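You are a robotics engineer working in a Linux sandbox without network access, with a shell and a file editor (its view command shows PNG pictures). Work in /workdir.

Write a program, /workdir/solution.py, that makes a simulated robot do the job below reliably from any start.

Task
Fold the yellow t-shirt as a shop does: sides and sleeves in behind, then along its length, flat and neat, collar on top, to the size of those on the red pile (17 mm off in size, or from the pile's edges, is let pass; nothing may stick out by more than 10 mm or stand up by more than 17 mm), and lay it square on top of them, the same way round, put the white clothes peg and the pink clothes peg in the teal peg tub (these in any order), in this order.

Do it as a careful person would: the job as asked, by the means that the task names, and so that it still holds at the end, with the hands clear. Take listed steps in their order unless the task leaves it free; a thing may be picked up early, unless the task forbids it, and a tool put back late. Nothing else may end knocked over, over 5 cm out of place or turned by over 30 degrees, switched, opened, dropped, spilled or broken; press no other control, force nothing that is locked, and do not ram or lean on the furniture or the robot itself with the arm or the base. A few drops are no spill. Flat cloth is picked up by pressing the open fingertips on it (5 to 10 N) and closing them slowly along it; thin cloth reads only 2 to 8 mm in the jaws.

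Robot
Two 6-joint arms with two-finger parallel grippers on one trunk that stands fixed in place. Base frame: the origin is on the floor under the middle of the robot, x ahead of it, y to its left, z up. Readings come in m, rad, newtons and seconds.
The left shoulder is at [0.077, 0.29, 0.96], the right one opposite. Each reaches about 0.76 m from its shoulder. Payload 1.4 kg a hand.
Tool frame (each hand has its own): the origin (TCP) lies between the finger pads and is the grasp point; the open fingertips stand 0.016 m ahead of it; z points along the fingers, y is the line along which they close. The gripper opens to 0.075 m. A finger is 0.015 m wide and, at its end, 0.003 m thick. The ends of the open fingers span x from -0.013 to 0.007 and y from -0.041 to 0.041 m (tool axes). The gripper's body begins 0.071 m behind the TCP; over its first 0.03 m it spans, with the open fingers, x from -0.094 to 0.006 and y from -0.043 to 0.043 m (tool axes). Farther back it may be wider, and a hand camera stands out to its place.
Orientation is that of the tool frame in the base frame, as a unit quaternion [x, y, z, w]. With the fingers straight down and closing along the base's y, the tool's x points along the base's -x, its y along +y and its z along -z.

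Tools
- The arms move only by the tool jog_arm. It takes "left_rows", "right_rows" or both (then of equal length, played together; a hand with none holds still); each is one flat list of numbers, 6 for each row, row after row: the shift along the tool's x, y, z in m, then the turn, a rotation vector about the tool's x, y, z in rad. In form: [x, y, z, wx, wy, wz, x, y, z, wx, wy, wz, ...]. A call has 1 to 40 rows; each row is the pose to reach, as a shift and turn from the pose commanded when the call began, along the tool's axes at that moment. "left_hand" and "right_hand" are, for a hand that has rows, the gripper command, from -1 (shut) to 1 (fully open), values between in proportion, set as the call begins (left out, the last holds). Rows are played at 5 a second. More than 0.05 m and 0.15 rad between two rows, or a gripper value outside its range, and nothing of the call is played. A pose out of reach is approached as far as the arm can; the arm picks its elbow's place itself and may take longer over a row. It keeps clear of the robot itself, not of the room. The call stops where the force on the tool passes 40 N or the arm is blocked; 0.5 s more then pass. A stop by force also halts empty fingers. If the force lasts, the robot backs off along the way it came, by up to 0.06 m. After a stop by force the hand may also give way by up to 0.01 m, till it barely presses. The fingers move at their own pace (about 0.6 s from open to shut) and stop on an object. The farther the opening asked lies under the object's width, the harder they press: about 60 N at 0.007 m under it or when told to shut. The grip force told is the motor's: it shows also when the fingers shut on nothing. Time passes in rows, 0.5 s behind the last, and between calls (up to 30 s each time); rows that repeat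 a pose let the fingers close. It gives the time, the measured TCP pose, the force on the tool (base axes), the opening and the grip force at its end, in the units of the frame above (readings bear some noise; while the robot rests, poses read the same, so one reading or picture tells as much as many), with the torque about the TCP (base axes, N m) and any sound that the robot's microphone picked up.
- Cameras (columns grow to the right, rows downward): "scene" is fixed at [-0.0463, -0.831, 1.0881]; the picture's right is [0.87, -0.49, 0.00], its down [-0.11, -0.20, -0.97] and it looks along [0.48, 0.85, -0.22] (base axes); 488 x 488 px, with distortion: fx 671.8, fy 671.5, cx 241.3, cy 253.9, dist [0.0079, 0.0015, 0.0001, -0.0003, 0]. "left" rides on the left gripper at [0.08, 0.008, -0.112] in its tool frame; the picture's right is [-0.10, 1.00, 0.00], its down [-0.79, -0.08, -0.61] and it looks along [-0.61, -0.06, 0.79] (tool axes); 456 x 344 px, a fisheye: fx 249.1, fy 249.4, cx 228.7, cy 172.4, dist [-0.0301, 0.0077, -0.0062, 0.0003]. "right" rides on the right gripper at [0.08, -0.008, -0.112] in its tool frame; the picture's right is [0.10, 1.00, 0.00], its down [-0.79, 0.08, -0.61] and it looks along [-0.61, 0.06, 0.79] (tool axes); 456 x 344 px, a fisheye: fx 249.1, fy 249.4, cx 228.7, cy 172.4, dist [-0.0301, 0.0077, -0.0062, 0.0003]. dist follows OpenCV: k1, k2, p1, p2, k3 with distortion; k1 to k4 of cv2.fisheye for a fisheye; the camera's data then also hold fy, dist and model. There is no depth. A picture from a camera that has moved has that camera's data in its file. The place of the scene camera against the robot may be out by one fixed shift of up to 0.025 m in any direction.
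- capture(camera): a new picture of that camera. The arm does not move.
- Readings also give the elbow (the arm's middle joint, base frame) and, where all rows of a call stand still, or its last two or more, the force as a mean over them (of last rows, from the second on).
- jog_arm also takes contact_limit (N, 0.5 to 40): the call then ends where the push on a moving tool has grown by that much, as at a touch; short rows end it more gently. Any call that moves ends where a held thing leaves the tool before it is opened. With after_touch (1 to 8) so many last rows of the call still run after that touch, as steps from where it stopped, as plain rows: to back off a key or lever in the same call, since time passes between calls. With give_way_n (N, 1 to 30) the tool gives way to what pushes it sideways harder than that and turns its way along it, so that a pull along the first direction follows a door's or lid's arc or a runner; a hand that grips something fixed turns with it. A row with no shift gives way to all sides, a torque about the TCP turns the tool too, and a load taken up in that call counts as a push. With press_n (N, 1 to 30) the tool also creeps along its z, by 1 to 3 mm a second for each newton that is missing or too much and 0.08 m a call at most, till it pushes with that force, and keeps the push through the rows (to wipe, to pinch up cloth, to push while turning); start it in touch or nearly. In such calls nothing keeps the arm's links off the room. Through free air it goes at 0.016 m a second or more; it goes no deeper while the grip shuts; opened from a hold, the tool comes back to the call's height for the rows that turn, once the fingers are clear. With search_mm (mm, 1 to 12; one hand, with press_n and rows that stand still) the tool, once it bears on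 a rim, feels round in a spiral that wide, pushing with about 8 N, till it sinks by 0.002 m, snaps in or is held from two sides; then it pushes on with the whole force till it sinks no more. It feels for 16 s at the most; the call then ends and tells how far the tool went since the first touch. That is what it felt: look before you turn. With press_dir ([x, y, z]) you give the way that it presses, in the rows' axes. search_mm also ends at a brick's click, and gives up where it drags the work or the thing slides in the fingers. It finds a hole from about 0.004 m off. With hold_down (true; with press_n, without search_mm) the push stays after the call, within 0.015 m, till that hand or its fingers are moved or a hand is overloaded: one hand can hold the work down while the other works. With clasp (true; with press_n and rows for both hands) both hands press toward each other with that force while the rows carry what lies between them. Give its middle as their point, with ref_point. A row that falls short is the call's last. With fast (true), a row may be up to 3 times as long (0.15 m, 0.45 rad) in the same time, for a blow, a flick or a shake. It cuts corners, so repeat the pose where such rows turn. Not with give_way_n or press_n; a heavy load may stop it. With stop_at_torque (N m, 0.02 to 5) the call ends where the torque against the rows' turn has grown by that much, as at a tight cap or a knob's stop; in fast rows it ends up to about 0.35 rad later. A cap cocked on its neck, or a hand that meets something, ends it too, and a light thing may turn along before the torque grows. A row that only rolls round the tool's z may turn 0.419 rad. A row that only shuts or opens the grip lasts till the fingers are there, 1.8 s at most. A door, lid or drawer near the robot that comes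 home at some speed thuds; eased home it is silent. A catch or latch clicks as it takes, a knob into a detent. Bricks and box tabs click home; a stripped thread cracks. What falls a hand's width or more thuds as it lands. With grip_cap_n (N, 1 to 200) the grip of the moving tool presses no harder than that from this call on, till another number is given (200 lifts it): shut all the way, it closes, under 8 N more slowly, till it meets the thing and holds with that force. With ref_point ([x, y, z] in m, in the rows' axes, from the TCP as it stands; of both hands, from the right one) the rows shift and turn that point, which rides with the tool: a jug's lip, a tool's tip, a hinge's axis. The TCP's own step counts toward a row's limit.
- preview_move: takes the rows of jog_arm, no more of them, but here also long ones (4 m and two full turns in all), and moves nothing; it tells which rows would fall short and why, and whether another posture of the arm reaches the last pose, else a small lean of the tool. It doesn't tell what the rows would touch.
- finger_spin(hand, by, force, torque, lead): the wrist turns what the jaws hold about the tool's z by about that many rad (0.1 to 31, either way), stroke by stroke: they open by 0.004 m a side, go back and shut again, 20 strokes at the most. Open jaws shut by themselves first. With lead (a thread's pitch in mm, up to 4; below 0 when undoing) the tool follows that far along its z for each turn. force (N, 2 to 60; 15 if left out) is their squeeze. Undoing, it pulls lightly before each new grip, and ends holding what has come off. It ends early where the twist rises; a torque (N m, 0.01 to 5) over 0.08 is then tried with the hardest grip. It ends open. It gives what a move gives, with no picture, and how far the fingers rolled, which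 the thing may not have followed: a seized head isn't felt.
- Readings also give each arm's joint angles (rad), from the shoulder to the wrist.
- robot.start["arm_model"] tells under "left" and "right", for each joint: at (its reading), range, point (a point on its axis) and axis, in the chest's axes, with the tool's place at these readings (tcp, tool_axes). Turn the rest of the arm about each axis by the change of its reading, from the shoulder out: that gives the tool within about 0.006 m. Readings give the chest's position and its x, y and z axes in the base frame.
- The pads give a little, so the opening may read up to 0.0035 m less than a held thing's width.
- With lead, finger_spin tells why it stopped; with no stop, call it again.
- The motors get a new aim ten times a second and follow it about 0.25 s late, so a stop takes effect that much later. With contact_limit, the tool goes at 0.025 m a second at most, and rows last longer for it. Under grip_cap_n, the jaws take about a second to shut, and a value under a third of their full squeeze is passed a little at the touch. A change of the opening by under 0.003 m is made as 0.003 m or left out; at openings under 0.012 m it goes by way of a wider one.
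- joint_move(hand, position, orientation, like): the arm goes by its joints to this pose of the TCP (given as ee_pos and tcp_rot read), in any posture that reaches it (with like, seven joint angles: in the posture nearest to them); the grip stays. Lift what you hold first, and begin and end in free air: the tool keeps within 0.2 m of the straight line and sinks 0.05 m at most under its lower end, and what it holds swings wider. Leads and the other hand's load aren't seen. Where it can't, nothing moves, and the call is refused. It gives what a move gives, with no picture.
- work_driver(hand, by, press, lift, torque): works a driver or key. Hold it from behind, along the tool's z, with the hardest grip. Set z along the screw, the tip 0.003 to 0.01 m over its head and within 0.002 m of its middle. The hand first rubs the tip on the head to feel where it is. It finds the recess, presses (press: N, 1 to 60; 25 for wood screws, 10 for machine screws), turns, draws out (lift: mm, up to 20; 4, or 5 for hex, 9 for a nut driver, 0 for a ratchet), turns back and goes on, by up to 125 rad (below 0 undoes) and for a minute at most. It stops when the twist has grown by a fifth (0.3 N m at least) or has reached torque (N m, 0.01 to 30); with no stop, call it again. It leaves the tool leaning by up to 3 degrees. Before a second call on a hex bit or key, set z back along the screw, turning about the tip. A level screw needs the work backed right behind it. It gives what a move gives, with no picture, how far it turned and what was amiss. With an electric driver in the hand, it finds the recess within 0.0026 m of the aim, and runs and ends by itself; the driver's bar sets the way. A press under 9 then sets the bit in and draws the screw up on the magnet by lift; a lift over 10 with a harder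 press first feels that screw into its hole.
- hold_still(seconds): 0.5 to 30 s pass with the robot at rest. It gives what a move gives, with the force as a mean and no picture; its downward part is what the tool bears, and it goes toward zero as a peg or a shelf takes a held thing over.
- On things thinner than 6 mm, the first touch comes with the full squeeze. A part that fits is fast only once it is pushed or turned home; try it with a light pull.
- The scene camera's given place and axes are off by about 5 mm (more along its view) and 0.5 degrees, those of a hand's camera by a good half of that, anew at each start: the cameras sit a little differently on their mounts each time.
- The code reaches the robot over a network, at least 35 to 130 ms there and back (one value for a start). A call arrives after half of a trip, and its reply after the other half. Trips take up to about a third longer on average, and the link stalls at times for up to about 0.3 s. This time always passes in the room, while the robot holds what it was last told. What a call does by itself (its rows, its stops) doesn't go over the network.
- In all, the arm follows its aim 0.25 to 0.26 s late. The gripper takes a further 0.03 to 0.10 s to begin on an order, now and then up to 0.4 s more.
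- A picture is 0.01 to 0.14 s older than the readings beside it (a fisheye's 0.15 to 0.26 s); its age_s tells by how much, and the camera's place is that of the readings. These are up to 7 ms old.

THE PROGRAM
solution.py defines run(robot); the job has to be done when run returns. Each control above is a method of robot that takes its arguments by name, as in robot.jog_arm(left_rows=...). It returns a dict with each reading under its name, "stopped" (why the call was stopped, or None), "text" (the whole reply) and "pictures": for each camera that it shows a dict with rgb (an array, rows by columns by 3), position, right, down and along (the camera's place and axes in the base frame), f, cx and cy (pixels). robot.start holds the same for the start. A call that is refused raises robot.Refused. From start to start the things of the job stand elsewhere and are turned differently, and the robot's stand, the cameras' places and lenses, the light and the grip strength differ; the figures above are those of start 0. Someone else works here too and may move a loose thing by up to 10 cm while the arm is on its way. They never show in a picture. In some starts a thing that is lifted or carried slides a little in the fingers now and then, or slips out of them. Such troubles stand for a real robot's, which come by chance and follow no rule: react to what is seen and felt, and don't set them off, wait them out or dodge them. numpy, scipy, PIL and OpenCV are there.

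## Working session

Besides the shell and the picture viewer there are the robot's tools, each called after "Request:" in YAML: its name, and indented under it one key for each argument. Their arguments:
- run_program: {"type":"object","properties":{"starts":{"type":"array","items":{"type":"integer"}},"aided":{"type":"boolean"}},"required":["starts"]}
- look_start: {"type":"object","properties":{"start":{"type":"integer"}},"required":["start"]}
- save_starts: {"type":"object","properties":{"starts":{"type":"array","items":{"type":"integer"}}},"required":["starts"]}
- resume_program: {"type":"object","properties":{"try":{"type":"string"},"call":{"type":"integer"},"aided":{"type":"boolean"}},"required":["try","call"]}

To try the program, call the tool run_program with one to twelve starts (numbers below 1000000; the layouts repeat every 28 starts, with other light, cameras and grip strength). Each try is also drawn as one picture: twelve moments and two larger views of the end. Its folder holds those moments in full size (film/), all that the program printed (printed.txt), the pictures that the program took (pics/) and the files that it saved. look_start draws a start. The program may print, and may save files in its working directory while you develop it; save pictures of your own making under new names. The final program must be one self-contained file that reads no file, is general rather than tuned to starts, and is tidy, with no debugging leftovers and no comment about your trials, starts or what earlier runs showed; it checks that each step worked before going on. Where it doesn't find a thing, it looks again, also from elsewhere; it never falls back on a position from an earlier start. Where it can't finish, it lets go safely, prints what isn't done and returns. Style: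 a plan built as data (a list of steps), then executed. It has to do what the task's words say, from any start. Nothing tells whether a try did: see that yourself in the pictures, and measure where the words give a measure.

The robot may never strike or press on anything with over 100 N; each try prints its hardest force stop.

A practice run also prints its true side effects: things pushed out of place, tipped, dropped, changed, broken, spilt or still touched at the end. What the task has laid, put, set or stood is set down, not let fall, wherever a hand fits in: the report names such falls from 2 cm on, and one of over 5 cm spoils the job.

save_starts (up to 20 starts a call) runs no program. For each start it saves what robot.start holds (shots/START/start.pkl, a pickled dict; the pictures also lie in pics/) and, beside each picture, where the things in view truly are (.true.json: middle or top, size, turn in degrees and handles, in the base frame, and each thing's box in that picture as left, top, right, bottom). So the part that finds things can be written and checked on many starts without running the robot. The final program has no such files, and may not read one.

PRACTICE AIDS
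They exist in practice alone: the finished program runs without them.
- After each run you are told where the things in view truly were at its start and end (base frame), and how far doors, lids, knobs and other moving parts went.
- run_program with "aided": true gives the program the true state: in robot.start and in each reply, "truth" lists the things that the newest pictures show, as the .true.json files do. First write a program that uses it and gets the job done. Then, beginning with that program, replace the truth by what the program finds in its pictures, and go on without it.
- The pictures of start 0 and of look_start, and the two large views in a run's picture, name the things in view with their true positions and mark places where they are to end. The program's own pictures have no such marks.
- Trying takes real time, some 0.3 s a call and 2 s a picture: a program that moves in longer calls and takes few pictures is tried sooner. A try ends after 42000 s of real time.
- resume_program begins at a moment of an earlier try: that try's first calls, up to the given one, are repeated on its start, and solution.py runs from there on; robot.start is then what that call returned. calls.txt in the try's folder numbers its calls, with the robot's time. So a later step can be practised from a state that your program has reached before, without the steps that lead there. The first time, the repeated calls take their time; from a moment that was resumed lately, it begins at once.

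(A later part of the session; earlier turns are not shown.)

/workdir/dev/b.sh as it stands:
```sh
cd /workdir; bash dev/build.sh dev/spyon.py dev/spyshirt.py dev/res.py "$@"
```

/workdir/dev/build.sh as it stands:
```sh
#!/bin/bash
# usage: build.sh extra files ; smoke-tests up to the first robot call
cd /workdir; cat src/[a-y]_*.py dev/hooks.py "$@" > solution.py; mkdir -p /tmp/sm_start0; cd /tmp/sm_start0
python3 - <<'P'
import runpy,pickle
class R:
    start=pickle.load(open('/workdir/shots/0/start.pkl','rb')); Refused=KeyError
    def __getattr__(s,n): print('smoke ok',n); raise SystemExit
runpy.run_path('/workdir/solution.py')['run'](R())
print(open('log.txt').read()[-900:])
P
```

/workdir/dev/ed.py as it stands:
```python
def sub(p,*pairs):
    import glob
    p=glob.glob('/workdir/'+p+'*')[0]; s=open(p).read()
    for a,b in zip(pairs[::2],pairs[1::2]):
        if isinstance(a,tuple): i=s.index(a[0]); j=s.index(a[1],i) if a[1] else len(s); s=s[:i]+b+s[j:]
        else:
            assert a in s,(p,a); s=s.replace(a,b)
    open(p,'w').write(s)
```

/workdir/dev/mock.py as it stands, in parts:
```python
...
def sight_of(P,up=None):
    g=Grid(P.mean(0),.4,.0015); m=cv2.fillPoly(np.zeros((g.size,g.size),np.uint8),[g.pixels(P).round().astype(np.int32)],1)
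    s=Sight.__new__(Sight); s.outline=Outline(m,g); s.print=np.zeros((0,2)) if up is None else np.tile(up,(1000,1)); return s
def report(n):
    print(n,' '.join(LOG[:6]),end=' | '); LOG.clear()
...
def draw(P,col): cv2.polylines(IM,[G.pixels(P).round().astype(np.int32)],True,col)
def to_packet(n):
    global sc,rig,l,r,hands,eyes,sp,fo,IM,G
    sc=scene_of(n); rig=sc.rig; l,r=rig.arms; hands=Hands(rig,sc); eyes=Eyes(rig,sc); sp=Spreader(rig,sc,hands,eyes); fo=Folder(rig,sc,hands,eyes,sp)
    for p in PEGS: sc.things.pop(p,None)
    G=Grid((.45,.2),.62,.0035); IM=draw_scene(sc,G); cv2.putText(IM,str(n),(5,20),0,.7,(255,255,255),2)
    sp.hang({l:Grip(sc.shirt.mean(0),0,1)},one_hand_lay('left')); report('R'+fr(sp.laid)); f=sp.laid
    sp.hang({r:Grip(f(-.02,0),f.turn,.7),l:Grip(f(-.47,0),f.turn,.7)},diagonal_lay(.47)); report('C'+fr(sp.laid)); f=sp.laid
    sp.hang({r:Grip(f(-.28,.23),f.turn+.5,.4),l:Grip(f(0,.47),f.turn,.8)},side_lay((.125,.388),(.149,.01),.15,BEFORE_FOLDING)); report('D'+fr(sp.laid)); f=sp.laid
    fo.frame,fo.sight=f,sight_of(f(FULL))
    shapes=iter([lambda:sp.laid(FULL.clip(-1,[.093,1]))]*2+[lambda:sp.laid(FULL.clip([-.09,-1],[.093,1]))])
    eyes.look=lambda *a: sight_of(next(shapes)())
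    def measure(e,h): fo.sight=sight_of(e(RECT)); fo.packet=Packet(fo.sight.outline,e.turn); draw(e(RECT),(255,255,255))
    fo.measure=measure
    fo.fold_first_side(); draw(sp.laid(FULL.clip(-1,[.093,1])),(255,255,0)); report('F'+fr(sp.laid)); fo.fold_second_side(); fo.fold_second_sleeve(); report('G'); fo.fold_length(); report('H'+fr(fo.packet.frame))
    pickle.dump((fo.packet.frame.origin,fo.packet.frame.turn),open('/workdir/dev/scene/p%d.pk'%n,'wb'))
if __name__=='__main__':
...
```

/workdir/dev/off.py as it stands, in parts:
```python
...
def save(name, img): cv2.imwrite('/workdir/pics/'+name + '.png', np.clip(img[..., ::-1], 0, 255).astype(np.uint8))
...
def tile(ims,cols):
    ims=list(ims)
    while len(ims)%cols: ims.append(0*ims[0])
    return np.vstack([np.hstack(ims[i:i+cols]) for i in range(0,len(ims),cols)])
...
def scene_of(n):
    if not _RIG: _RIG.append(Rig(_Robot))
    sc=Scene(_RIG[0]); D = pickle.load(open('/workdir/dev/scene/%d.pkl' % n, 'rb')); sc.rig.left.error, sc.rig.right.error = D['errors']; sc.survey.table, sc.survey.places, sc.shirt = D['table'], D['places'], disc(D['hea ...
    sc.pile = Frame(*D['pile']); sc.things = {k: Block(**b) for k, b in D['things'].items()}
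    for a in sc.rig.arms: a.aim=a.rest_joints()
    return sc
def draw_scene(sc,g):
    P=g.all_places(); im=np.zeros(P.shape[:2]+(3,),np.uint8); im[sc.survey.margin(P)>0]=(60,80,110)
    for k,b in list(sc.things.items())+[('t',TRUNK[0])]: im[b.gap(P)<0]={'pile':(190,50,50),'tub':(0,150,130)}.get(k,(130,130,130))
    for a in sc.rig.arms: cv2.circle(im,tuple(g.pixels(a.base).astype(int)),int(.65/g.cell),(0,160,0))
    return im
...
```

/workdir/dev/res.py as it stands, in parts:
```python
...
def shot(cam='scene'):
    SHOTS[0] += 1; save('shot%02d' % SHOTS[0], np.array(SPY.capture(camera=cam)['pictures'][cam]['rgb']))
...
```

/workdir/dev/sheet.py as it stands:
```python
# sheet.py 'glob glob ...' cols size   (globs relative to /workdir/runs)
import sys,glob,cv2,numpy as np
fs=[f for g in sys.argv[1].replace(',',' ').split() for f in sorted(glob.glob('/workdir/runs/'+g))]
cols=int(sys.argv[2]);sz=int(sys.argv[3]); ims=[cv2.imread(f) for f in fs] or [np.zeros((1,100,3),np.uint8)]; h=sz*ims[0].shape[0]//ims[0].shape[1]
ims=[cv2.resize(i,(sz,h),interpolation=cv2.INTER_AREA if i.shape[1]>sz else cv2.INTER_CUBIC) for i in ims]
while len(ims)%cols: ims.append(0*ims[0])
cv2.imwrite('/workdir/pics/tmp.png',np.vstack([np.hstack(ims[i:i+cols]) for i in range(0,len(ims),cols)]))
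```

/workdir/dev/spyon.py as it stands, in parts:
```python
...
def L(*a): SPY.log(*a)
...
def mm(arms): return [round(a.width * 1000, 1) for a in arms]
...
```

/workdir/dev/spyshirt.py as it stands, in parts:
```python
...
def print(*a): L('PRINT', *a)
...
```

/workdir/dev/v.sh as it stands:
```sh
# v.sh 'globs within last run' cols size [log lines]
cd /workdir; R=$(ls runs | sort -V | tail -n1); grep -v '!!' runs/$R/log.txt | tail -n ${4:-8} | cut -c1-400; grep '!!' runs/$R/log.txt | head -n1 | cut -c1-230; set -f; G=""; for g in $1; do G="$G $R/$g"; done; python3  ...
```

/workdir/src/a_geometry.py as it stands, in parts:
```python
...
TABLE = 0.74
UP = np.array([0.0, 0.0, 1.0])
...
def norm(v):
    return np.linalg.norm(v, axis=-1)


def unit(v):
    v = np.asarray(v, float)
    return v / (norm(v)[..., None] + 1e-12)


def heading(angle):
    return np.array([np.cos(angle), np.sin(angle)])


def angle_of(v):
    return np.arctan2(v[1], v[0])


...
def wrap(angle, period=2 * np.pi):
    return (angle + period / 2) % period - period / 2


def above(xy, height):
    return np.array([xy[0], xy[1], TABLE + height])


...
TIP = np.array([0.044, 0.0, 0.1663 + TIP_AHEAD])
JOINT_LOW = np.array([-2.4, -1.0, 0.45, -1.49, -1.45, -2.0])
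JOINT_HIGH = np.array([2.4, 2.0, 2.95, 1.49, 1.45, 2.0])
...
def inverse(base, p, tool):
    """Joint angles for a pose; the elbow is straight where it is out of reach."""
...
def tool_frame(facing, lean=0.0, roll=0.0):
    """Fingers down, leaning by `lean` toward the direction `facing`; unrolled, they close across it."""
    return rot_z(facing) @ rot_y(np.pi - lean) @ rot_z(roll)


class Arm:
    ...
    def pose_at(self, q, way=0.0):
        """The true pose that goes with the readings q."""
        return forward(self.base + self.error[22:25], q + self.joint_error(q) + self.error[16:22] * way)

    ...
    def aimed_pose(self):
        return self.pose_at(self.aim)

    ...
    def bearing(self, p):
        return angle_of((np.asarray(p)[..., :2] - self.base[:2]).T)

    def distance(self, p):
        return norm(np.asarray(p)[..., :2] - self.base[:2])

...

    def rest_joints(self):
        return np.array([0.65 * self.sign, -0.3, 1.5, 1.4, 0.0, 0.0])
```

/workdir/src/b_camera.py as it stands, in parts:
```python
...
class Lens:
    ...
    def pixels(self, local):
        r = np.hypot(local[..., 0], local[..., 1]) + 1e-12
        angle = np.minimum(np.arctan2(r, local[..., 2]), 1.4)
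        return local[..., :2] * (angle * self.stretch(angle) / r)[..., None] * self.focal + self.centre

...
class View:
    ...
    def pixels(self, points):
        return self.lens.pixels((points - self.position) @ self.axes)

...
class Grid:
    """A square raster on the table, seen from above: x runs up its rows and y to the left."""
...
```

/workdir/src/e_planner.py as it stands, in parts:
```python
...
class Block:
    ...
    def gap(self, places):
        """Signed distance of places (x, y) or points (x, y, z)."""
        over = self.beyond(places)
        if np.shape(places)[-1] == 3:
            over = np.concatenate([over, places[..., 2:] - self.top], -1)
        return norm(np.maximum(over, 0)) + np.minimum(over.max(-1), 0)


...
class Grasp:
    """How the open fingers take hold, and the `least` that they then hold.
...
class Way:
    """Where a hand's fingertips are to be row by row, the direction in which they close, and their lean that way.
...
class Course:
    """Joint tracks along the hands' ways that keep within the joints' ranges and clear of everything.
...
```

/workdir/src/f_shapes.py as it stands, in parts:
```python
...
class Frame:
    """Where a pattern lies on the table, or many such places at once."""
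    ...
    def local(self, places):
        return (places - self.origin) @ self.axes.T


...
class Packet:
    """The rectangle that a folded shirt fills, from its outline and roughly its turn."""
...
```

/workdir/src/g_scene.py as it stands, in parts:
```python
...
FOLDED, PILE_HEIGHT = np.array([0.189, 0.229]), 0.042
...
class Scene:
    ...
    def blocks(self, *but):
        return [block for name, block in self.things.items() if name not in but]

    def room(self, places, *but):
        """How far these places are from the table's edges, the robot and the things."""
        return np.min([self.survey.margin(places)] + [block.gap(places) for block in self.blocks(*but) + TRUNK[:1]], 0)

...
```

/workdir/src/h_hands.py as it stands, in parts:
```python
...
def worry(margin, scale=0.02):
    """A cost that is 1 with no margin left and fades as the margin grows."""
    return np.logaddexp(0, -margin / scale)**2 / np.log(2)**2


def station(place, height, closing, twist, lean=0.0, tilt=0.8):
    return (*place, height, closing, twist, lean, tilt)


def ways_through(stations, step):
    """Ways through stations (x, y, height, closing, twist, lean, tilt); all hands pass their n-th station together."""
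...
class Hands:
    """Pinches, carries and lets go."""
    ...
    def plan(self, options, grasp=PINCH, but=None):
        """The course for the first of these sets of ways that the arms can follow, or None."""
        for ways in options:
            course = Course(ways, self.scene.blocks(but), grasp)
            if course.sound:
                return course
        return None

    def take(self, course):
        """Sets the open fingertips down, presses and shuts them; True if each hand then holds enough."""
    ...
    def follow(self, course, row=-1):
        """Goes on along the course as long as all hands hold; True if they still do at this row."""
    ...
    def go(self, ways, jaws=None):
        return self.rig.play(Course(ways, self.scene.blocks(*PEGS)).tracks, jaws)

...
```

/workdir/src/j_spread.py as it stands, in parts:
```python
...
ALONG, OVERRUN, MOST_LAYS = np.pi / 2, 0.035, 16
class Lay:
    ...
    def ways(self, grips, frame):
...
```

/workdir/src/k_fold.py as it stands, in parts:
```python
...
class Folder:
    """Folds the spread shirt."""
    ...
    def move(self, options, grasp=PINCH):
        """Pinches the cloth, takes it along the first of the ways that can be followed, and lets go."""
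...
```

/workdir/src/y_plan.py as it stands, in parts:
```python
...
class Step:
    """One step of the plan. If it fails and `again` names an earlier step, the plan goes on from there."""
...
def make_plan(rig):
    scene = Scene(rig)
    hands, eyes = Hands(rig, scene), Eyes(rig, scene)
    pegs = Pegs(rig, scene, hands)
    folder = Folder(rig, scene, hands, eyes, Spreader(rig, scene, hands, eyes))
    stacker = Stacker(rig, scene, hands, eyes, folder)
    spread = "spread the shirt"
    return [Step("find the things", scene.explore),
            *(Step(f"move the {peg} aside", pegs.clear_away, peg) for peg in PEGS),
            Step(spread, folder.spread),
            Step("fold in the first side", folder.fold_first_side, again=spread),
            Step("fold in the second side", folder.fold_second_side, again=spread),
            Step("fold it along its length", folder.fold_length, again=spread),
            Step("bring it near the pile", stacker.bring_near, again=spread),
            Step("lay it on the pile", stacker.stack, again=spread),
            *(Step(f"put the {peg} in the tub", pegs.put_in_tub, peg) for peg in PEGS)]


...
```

View /workdir/pics/tmp.png

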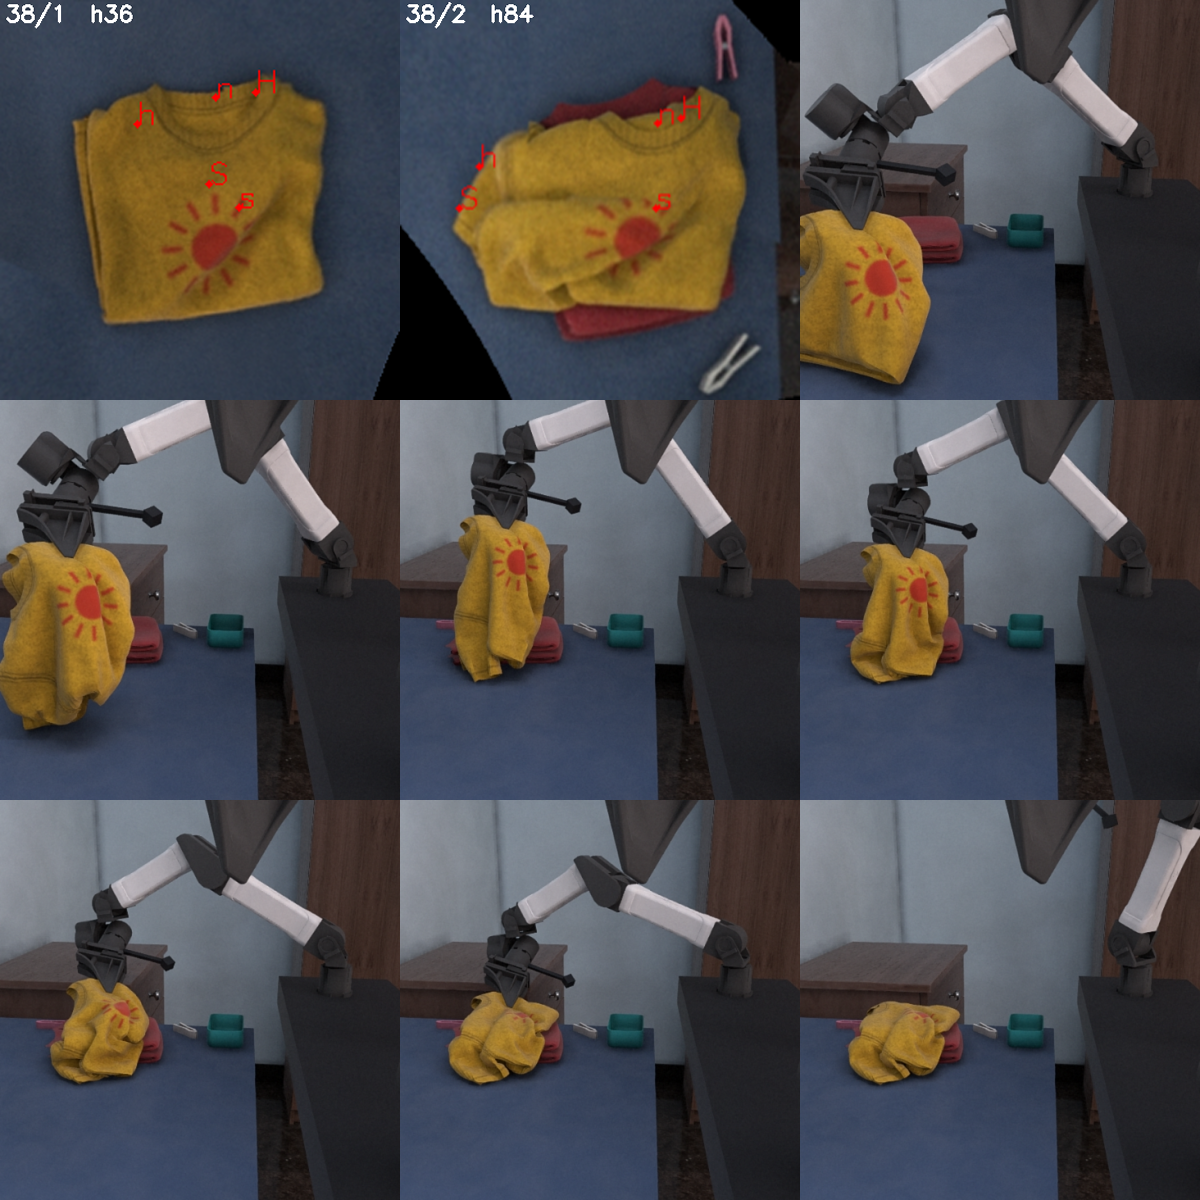

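```bash
cd /workdir && cat > /tmp/r.py <<'E'
exec(open('/workdir/dev/off.py').read())
def ok(arm,p,a):
    for lean in (.7,.9,1.1,1.3,1.45):
        for roll in (-1.57,1.57,-1.2,1.2,-1.9,1.9):
            T=tool_frame(a,lean,roll); q=inverse(arm.base,p,T)
            if (q>=JOINT_LOW).all() and (q<=JOINT_HIGH).all(): return True
    return False
for n in (2,5,15,18,11,13,14,16,17,0,1,3,4,6,8,12,19,20,21,22,24,25,26,38):
    sc=scene_of(n); Q=sc.pile; psi=wrap(Q.turn+ALONG); s='%2d (%.2f %.2f) %3.0f '%(n,*Q.origin,np.degrees(psi))
    for g in ((.06,0),(.07,-.05),(.06,-.08),(0,-.08)):
        for arm in sc.rig.arms:
            A=[a for a in range(-180,180,5) if ok(arm,above(Q(g),.058),psi+np.radians(a))]
            s+=' %s%.2f%s'%(arm.side[0],arm.distance(Q(g)),'<%-3d'%max(A) if A else '    ')
        s+=' |'
    print(s)
E
python3 /tmp/r.py
```

```text
 2 (0.69 0.22)  43  l0.69<10  r0.83     | l0.67<10  r0.78     | l0.64<5   r0.75<30  | l0.59<10  r0.74<40  |
 5 (0.70 0.31)  53  l0.69<5   r0.90     | l0.67<5   r0.85     | l0.65<5   r0.82     | l0.60<5   r0.80     |
15 (0.60 0.29)  22  l0.57<35  r0.78     | l0.53<35  r0.73<70  | l0.50<40  r0.70<80  | l0.47<60  r0.73<75  |
18 (0.63 0.35)  59  l0.62<5   r0.87     | l0.61<0   r0.83     | l0.58<0   r0.80     | l0.53<5   r0.78     |
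11 (0.66 0.06)  59  l0.71<-25 r0.73<15  | l0.71<-30 r0.69<25  | l0.70<-30 r0.66<30  | l0.64<-25 r0.63<35  |
13 (0.72 -0.03)  58  l0.80     r0.75<0   | l0.80     r0.72<10  | l0.79     r0.69<15  | l0.73<-45 r0.65<25  |
14 (0.62 0.04)  76  l0.68<-35 r0.70<10  | l0.70<-45 r0.68<10  | l0.70<-45 r0.65<10  | l0.64<-45 r0.61<15  |
16 (0.73 0.04)  42  l0.77<-40 r0.77<10  | l0.76<-35 r0.72<30  | l0.74<-25 r0.69<40  | l0.68<-5  r0.67<50  |
17 (0.67 0.04)  69  l0.72<-40 r0.74<0   | l0.74<-50 r0.71<10  | l0.73<-50 r0.68<15  | l0.67<-35 r0.64<20  |
 0 (0.59 -0.13)   5  l0.73<0   r0.55<70  | l0.70<5   r0.50<80  | l0.67<10  r0.47<95  | l0.63<15  r0.48<95  |
 1 (0.61 -0.10) -17  l0.70<35  r0.55<95  | l0.66<40  r0.51<105 | l0.63<40  r0.49<115 | l0.61<40  r0.52<110 |
 3 (0.60 -0.28)  10  l0.84     r0.56<50  | l0.83     r0.51<55  | l0.80     r0.48<65  | l0.75<-25 r0.47<80  |
 4 (0.61 -0.13)  -1  l0.73<5   r0.55<80  | l0.70<15  r0.50<85  | l0.68<20  r0.48<100 | l0.63<25  r0.50<100 |
 6 (0.67 -0.27) -12  l0.87     r0.60<75  | l0.84     r0.55<75  | l0.81     r0.52<80  | l0.77<-10 r0.54<85  |
 8 (0.57 -0.14)   1  l0.71<10  r0.52<80  | l0.69<15  r0.47<95  | l0.66<15  r0.44<105 | l0.61<20  r0.45<110 |
12 (0.61 -0.07)  -8  l0.69<30  r0.57<90  | l0.66<35  r0.52<95  | l0.63<30  r0.50<105 | l0.60<35  r0.53<100 |
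19 (0.61 -0.22)  23  l0.81     r0.58<45  | l0.80     r0.53<45  | l0.79     r0.50<50  | l0.73<-25 r0.48<65  |
20 (0.57 -0.12)  28  l0.72<-20 r0.56<50  | l0.71<-20 r0.51<55  | l0.70<-15 r0.48<65  | l0.64<-10 r0.47<75  |
21 (0.55 -0.13)  29  l0.71<-15 r0.53<50  | l0.70<-20 r0.49<60  | l0.69<-15 r0.45<70  | l0.63<-15 r0.44<85  |
22 (0.60 -0.11)   0  l0.72<10  r0.55<80  | l0.69<15  r0.50<85  | l0.66<20  r0.48<100 | l0.62<25  r0.50<100 |
24 (0.66 -0.18) -10  l0.80     r0.59<80  | l0.76<-5  r0.54<85  | l0.73<10  r0.51<90  | l0.70<25  r0.54<90  |
25 (0.58 -0.08)   5  l0.69<15  r0.55<75  | l0.66<15  r0.50<85  | l0.63<15  r0.47<100 | l0.59<15  r0.49<100 |
26 (0.63 -0.30)  11  l0.88     r0.59<45  | l0.86     r0.54<45  | l0.84     r0.51<50  | l0.79     r0.50<65  |
38 (0.52 -0.22)  15  l0.75<-25 r0.48<70  | l0.74<-25 r0.43<80  | l0.72<-20 r0.40<100 | l0.66<-5  r0.39<115 |
```

```bash
cd /workdir
cat > src/l_stack.py <<'E'
# ---------------------------------------------------------------- onto the pile

PACKET_RIM = FOLDED / 2 * [place for place in itertools.product((-1, 0, 1), repeat=2) if any(place)]
WEDGE = Grasp(0.072, 3.0, 0.004, slide=0.105)
WEDGE_HEIGHT, FLAT = 0.037, 1.35
HOLD, SKEW, PULL, CLIMB = np.array([0.065, -0.035]), 0.15, np.array([0.065, -0.028]), 0.045


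class Stacker:
    """Draws the folded shirt over the table and up onto the pile."""

    def __init__(self, rig, scene, hands, eyes, folder):
        self.rig, self.scene, self.hands, self.eyes, self.folder = rig, scene, hands, eyes, folder

    def tows(self, arm, start, goal):
        """Paths of the packet as it trails behind the hand from `start` to `goal`, best first."""
        share = np.linspace(0, 1, 25)[:, None, None]
        bends = np.random.default_rng(1).normal(0, 0.16, (2, 6000, 2))
        hand = (1 - share) * start(PULL) + share * goal(PULL)
        hand = hand + 3 * share * (1 - share) * ((1 - share) * bends[0] + share * bends[1])
        tail = start(-PULL * (FOLDED @ FOLDED / 12) / (PULL @ PULL))
        length, turns = norm(start(PULL) - tail), []
        for places in hand:
            turns.append(angle_of((places - tail).T) - angle_of(PULL))
            tail = places - length * unit(places - tail)
        turns = np.unwrap(turns, axis=0)
        path = [Frame(Frame(places, turn)(-PULL), turn) for places, turn in zip(hand, turns)]
        cost = (wrap(turns[-1] - goal.turn) / 0.04)**2 + 10 * norm(np.diff(hand, axis=0)).sum(0)
        for frames in path[2::2]:
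            cost += 0.3 * worry(np.min([self.scene.room(frames(place), "pile") for place in PACKET_RIM], 0) + 0.01, 0.01)
            cost += worry(arm.spare_wedge(frames(HOLD), frames.turn + ALONG + SKEW), 0.01)
        for best in np.argsort(cost)[:20:5]:
            yield [frames[best] for frames in path]

    def climbs(self):
        packet, pile = self.folder.packet, self.scene.pile
        hold = HOLD + (packet.size - FOLDED) / 2 * [1, -1]
        for arm in self.rig.arms[::-1]:
            for path in self.tows(arm, packet.frame, pile):
                gaps = [self.scene.things["pile"].gap(frame(PACKET_RIM)).min() for frame in path]
                rest = [norm(frame(hold) - pile(hold)) for frame in path]
                heights = np.minimum(np.interp(gaps, (0.01, 0.06), (PILE_HEIGHT + CLIMB, WEDGE_HEIGHT)),
                                     PILE_HEIGHT + np.interp(rest, (0, 0.1, 0.16), (0.016, 0.022, CLIMB)))
                heights[0] = WEDGE_HEIGHT
                yield ways_through({arm: [station(frame(hold), height, frame.turn + ALONG + SKEW, 0.1, FLAT, 0.1)
                                          for frame, height in zip(path, heights)]}, 0.015)

    def stack(self):
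        self.folder.move(self.climbs(), WEDGE)
        self.folder.measure(self.scene.pile, PILE_HEIGHT)


E
python3 - <<'E'
exec(open('dev/ed.py').read())
sub('src/a','    def rest_joints','''    def spare_wedge(self, places, pointing):
        """The same with the fingers level, pointing in a direction."""
        wrists = places - TIP[2] * heading(pointing).T
        return np.minimum(0.585 - self.distance(wrists), 0.15 * (1.4 - abs(wrap(pointing - self.bearing(wrists)))))

    def rest_joints''')
sub('src/y','''            Step("bring it near the pile", stacker.bring_near, again=spread),\n''','')
E
cat > dev/mock2.py <<'E'
__name__='x'; exec(open('/workdir/dev/mock.py').read()); IMS=[]
_t=Stacker.tows
def tows(s,*a):
    for p in _t(s,*a): Stacker.path=p; yield p
Stacker.tows=tows
for n in map(int,sys.argv[1:]):
    t=time.time(); print('\n',n,end=': ')
    sc=scene_of(n); rig=sc.rig; hands=Hands(rig,sc); fo=Folder(rig,sc,hands,None,None); st=Stacker(rig,sc,hands,None,fo); fo.measure=lambda *a:0
    G=Grid((.5,.05),.5,.003); IM=draw_scene(sc,G); cv2.putText(IM,str(n),(5,20),0,.7,(255,255,255),2)
    e=Frame(*pickle.load(open('/workdir/dev/scene/p%d.pk'%n,'rb'))); e=Frame(e(0,-float(os.environ.get('TOW',0))),e.turn); fo.packet=Packet(sight_of(e(RECT)).outline,e.turn)
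    try: st.stack(); report('S')
    except Trouble as x: report('TROUBLE')
    for f in Stacker.path[::4]: draw(f(RECT),(255,255,0))
    cv2.polylines(IM,[G.pixels(Course.last.ways[0].places[:,:2]).round().astype(np.int32)],False,(255,255,255))
    print('err %.0f cost %.0f roll %.1f %.0fs'%(np.degrees(wrap(Stacker.path[-1].turn-sc.pile.turn)),Course.last.cost,list(Course.last.tracks.values())[0][-1][5],time.time()-t),end=''); IMS.append(IM)
save('tmp',tile(IMS,4))
E
python3 dev/mock.py 38 6 >/dev/null; TOW=.04 python3 dev/mock2.py 38 0 1 3 6 20 11 13 14 16 17 12
```

```text
 38: S r2 | err 0 cost 414 roll 0.7 1s
 0: S r1 | err -0 cost 279 roll 1.2 0s
 1: S r2 | err -2 cost 370 roll 1.4 0s
 3: S r2 | err -0 cost 374 roll 0.8 0s
 6: S r1 | err 11 cost 478 roll 1.4 0s
 20: S r2 | err 0 cost 405 roll 0.8 0s
 11: S r2 | err 8 cost 676 roll 0.7 0s
 13: S r2 | err 4 cost 815 roll 0.7 0s
 14: S r2 | err -4 cost 469 roll 0.7 0s
 16: S r2 | err 26 cost 908 roll 0.8 0s
 17: S r2 | err 0 cost 698 roll 0.7 0s
 12: S r2 | err -3 cost 432 roll 1.4 0s
```

View /workdir/pics/tmp.png

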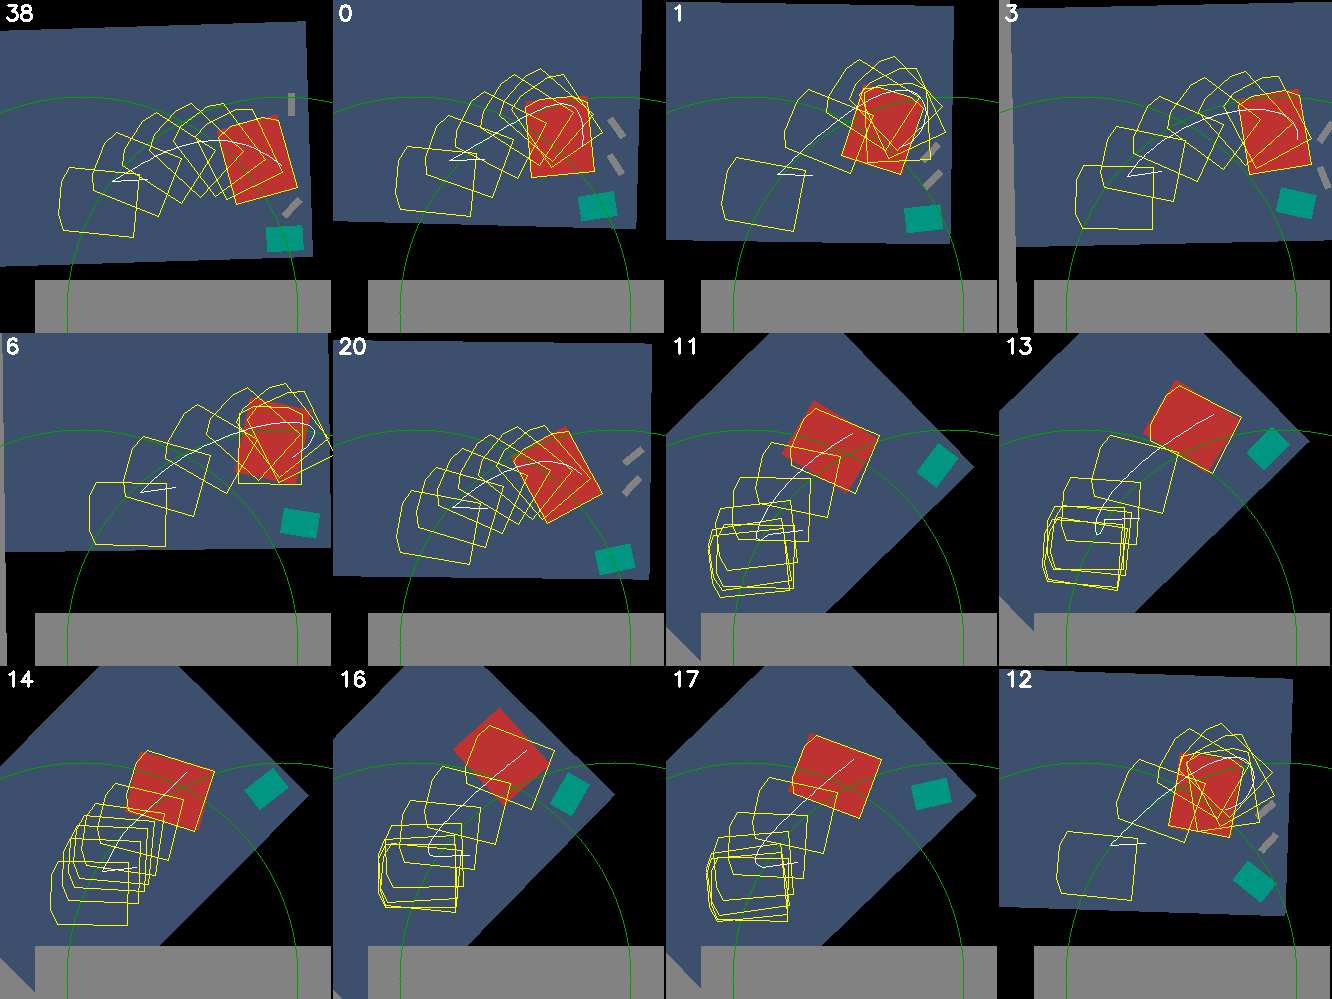

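```bash
cd /workdir && cat > dev/e6.py <<'E'
def tow(frames, heights, leads, arm=None, shots=(.5,), hold=None):
    arm = arm or r; hold = (HOLD if hold is None else hold) + (fo.packet.size - FOLDED) / 2 * [1, -1]; t0 = frames[0].turn
    w = ways_through({arm: [station(f(hold), h, t0 + wrap(f.turn - t0) + ALONG + SKEW - k, .1, FLAT, .1) for f, h, k in zip(frames, heights, leads)]}, .015)
    c = hands.plan([w], WEDGE); hands.take(c); shot(arm.side); shot(); n = c.length - c.row; k = c.row
    for s in shots: hands.follow(c, k + int(s * n)); shot()
    hands.follow(c); shot(); hands.let_go([arm], .02)
def let_go(self, arms, opening):
    arm = arms[0]; L('open from', mm(arms)); p, tool = arm.aimed_pose(); back, rise = [0, 0, 0.006, 0.02, 0.04, .06, .08, 0.1, .11], [0] * 7 + [.01, 0.06]
    self.go({arm: Way(p - np.outer(back, tool[:, 2] * [1, 1, 0]) + np.outer(rise, UP), angle_of(tool[:, 2]), .1, FLAT, .1)}, {arm: opening})
Hands.let_go = let_go
def result():
    fo.measure(sc.pile, PILE_HEIGHT); L(sc.pile.local(fo.packet.frame.origin), wrap(fo.packet.frame.turn - sc.pile.turn))
E
cat > dev/e7.py <<'E'
def main():
    fo.measure(Frame((.36, .2), 0.), 0.); P, Q = fo.packet.frame, sc.pile; pre = Frame(Q(-.27, .07), Q.turn)
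    tow([P, Frame(P(.08, -.02), P.turn), pre], [WEDGE_HEIGHT] * 3, [0, 0, .15], shots=(.6,)); fo.measure(pre, 0.); P = fo.packet.frame; H = PILE_HEIGHT
    tow([P, Frame(Q(-.22, .06), Q.turn), Frame(Q(-.16, .04), Q.turn), Frame(Q(-.1, .025), Q.turn), Q], [WEDGE_HEIGHT, H + .05, H + .045, H + .022, H + .016], [0, .1, .15, .15, .1], shots=(.4, .7)); result()
E
bash dev/b.sh dev/e6.py dev/e7.py
```

```text
smoke ok joint_move
```

Request:
resume_program:
  try: "022_start38"
  call: 351
  aided: true

```text
start 38: the program ran to its end; ended at 531 s after 46 calls; force stops 1, the hardest at 43 N; side effects: tee pile was pushed out of place; picture: runs/041_start38/film.png
truly, at the start (base frame, m): yellow t-shirt middle [0.532, 0.137, 0.766], its own corners (two of the hem, then the upper outer ends) [[0.55, 0.131, 0.741], [0.514, 0.187, 0.741], [0.491, 0.223, 0.745], [0.6, 0.065, 0.741]], the middle of its top edge [0.528, 0.252, 0.741], 24% lying open; white clothes peg middle [0.404, -0.076, 0.748], turned 179.0 degrees; teal peg tub top [0.277, -0.319, 0.744], turned -89.0 degrees; pink clothes peg middle [0.276, -0.098, 0.748], turned -15.0 degrees; teal peg tub middle [0.277, -0.319, 0.76], turned -89.0 degrees; folded red t-shirt middle [0.52, -0.238, 0.771], turned -77.0 degrees; folded red t-shirt middle [0.519, -0.229, 0.75], turned -80.0 degrees
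truly, at the end (base frame, m): yellow t-shirt middle [0.496, 0.039, 0.752], its own corners (two of the hem, then the upper outer ends) [[0.554, 0.119, 0.746], [0.604, 0.037, 0.751], [0.509, 0.01, 0.757], [0.521, 0.04, 0.745]], the middle of its top edge [0.596, 0.074, 0.747], 30% lying open; white clothes peg middle [0.402, -0.076, 0.748], turned 178.0 degrees; teal peg tub top [0.277, -0.319, 0.744], turned -89.0 degrees; pink clothes peg middle [0.276, -0.098, 0.748], turned -15.0 degrees; folded red t-shirt middle [0.52, -0.235, 0.75], turned -77.0 degrees; teal peg tub middle [0.277, -0.319, 0.76], turned -89.0 degrees; folded red t-shirt middle [0.536, -0.306, 0.771], turned -43.0 degrees
```

```bash
cd /workdir; bash dev/v.sh 'look0*.png shot*.png' 4 360 14
```

```text
[80|490|c19]   follow True [7.1] [[-4.0, -0.0, -5.0]]
[81|490|c20] open from [7.1]
[104|501|c26] look 2  0.042 [0.499, 0.056]
[104|501|c26]   packet [0.207, 0.215] [0.5, 0.057] 5.1667
[104|501|c26]   course r 34 420 1.8
[109|509|c29] open from [72.2]
[110|511|c30]   pinch False [72.2] [[-177.0, -81.0, 53.0]]
[116|514|c33]   follow True [72.2] [[-6.0, 187.0, 27.0]]
[118|516|c35]   follow True [72.2] [[-2.0, 93.0, 9.0]]
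[121|518|c37]   follow True [72.2] [[2.0, 2.0, 9.0]]
[122|518|c38] open from [72.2]
[132|531|c46] look 3  0.038 [0.486, 0.042]
[132|531|c46]   packet [0.237, 0.174] [0.487, 0.041] 5.1744
[132|531|c46] CRASH File "solution.py", line 1912, in result fo.measure(sc.pile, PILE_HEIGHT); L(sc.pile.local(fo.packet.frame.origin), wrap(fo.packet.frame.turn - sc.pile.turn)) File "solution.py", line 1579, in measure raise Trouble("the folded shirt is not of the pile's size") <run_path>.Trouble: the folded shirt is not of the pile's size 
[109|509|c29]    !! jog_arm stopped in row 11 (right hand): the force on the tool passed its limit at 43 N (the readings are from after the stop); the commanded pose is now the measured one ['stopped in row 11 (right hand): the fo
```

View /workdir/pics/tmp.png

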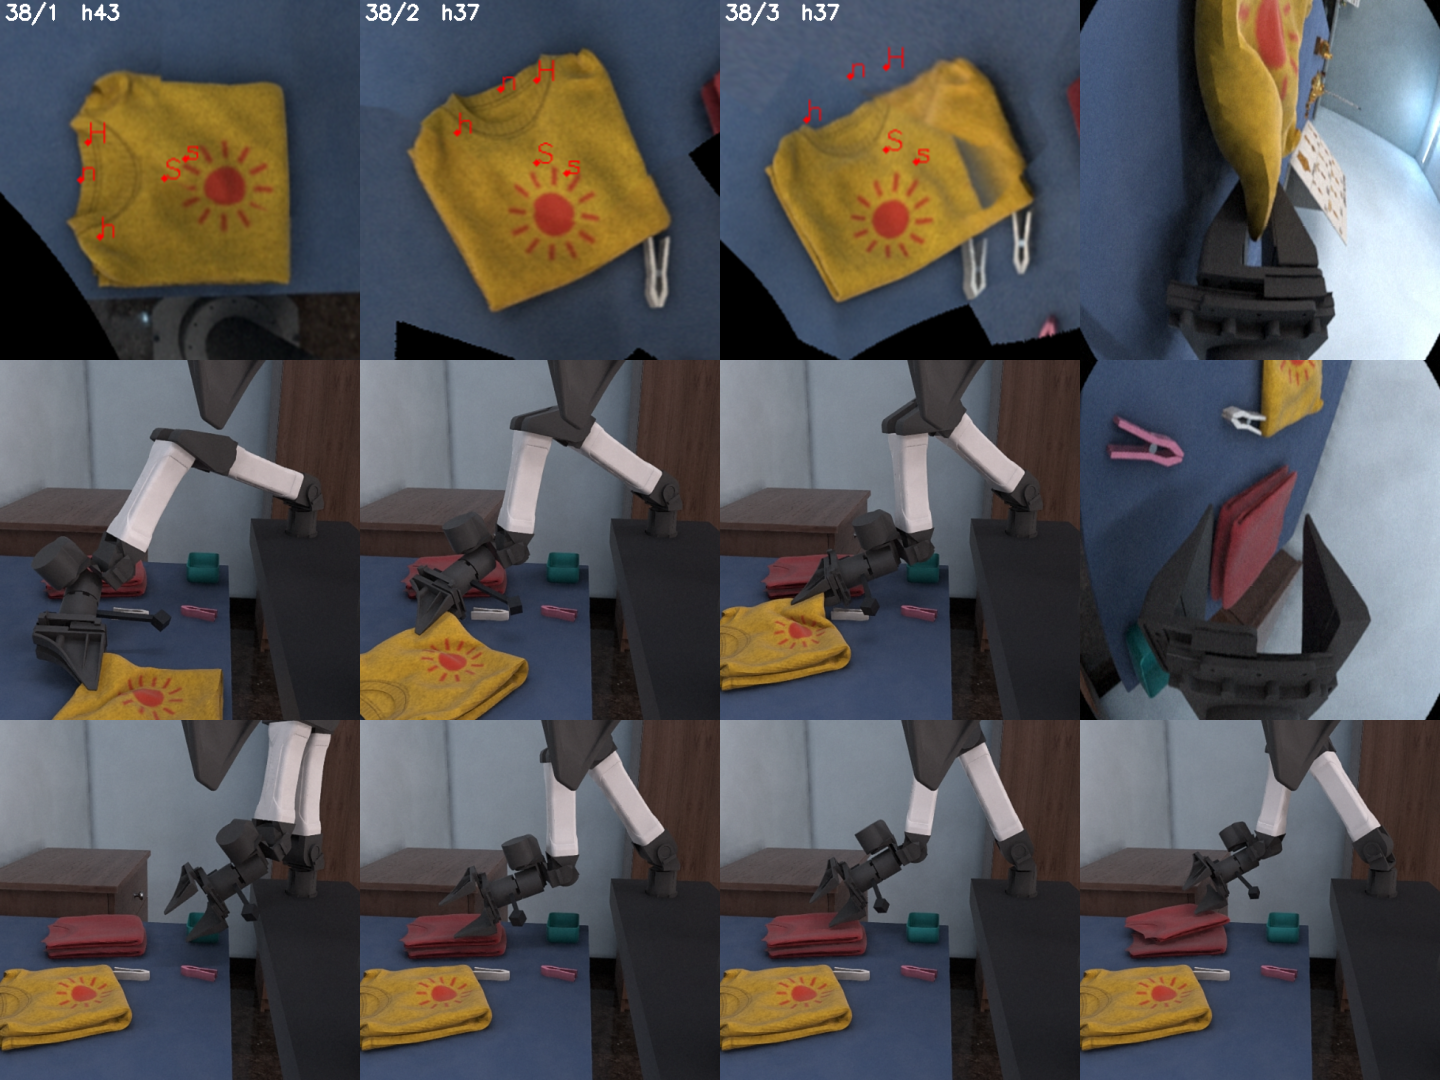

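```bash
cd /workdir; head -n 8 runs/041_start38/log.txt | cut -c1-200; ls runs/041_start38; grep -n "^38[0-1]\|^379" runs/041_start38/calls.txt | cut -c1-700; python3 - <<'E'
exec(open('/workdir/dev/off.py').read())
sc=scene_of(38); r=sc.rig.right; print(sc.pile.origin,sc.pile.turn,sc.survey.table, sc.things['tub'].centre)
P=Frame((.5,.057),5.1667); hold=HOLD+(np.array([.207,.215])-FOLDED)/2*[1,-1]
w=ways_through({r:[station(P(hold),h,P.turn+ALONG+SKEW,.1,FLAT,.1) for h in (.037,.08)]},.015); c=Course(w,sc.blocks(),WEDGE)
for i in range(5,13):
    q=c.tracks[r][i]; p,T=r.pose_at(q); print(i,q.round(2),p.round(3),T[:,2].round(2),T[:,1].round(2),'low tip',(p[2]-abs(T[2,1])*.039-TABLE).round(4))
E
```

```text
[6|473|c9] look 1  0.041 [0.327, 0.232]
[6|473|c9]   packet [0.201, 0.217] [0.326, 0.235] 0.0081
[6|473|c9]   course r 34 111 0.7
[31|484|c14]   pinch True [7.1] [[-2.0, -6.0, -20.0]]
[59|487|c17]   follow True [7.1] [[-20.0, 107.0, -6.0]]
[80|490|c19]   follow True [7.1] [[-4.0, -0.0, -5.0]]
[81|490|c20] open from [7.1]
[104|501|c26] look 2  0.042 [0.499, 0.056]
calls.txt
film
film.png
log.txt
look01.png
look02.png
look03.png
looks.pkl
pics
printed.txt
shot01.png
shot02.png
shot03.png
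shot04.png
shot05.png
shot06.png
shot07.png
shot08.png
shot09.png
solution.py
379:379 505.9 s jog_arm
380:380 508.7 s jog_arm
381:381 511.2 s jog_arm
[ 0.52192352 -0.2206565 ] 4.9784587058128285 [ 0.03115212  0.2164968  -0.39648703  0.92386406  0.00294739] [ 0.28315746 -0.3048568 ]
5 [ 0.16  0.37  2.53 -0.84 -0.24  1.17] [ 0.48  -0.134  0.87 ] [ 0.83  0.4  -0.4 ] [0.25 0.37 0.89] low tip 0.0948
6 [ 0.29  0.48  2.7  -1.22 -0.28  1.37] [ 0.421 -0.081  0.862] [ 0.78  0.55 -0.31] [0.23 0.22 0.95] low tip 0.0851
7 [ 0.33  0.66  2.7  -1.37 -0.17  1.42] [ 0.421 -0.081  0.827] [ 0.81  0.49 -0.34] [0.27 0.19 0.94] low tip 0.0504
8 [ 0.45  0.7   2.69 -1.33  0.1   1.54] [ 0.421 -0.081  0.802] [ 0.85  0.33 -0.41] [0.38 0.16 0.91] low tip 0.0268
9 [ 0.48  0.74  2.67 -1.31  0.17  1.59] [ 0.421 -0.081  0.787] [ 0.85  0.28 -0.44] [0.42 0.14 0.9 ] low tip 0.0122
10 [ 0.51  0.75  2.65 -1.27  0.25  1.54] [ 0.421 -0.081  0.777] [ 0.86  0.23 -0.46] [0.41 0.22 0.88] low tip 0.0028
11 [ 0.5   0.93  2.23 -1.19  0.17  1.43] [ 0.507 -0.022  0.777] [ 0.89  0.32 -0.33] [0.26 0.24 0.94] low tip 0.0007
12 [ 0.49  0.92  2.23 -1.17  0.14  1.4 ] [ 0.507 -0.022  0.777] [ 0.88  0.34 -0.34] [0.26 0.27 0.93] low tip 0.001
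```

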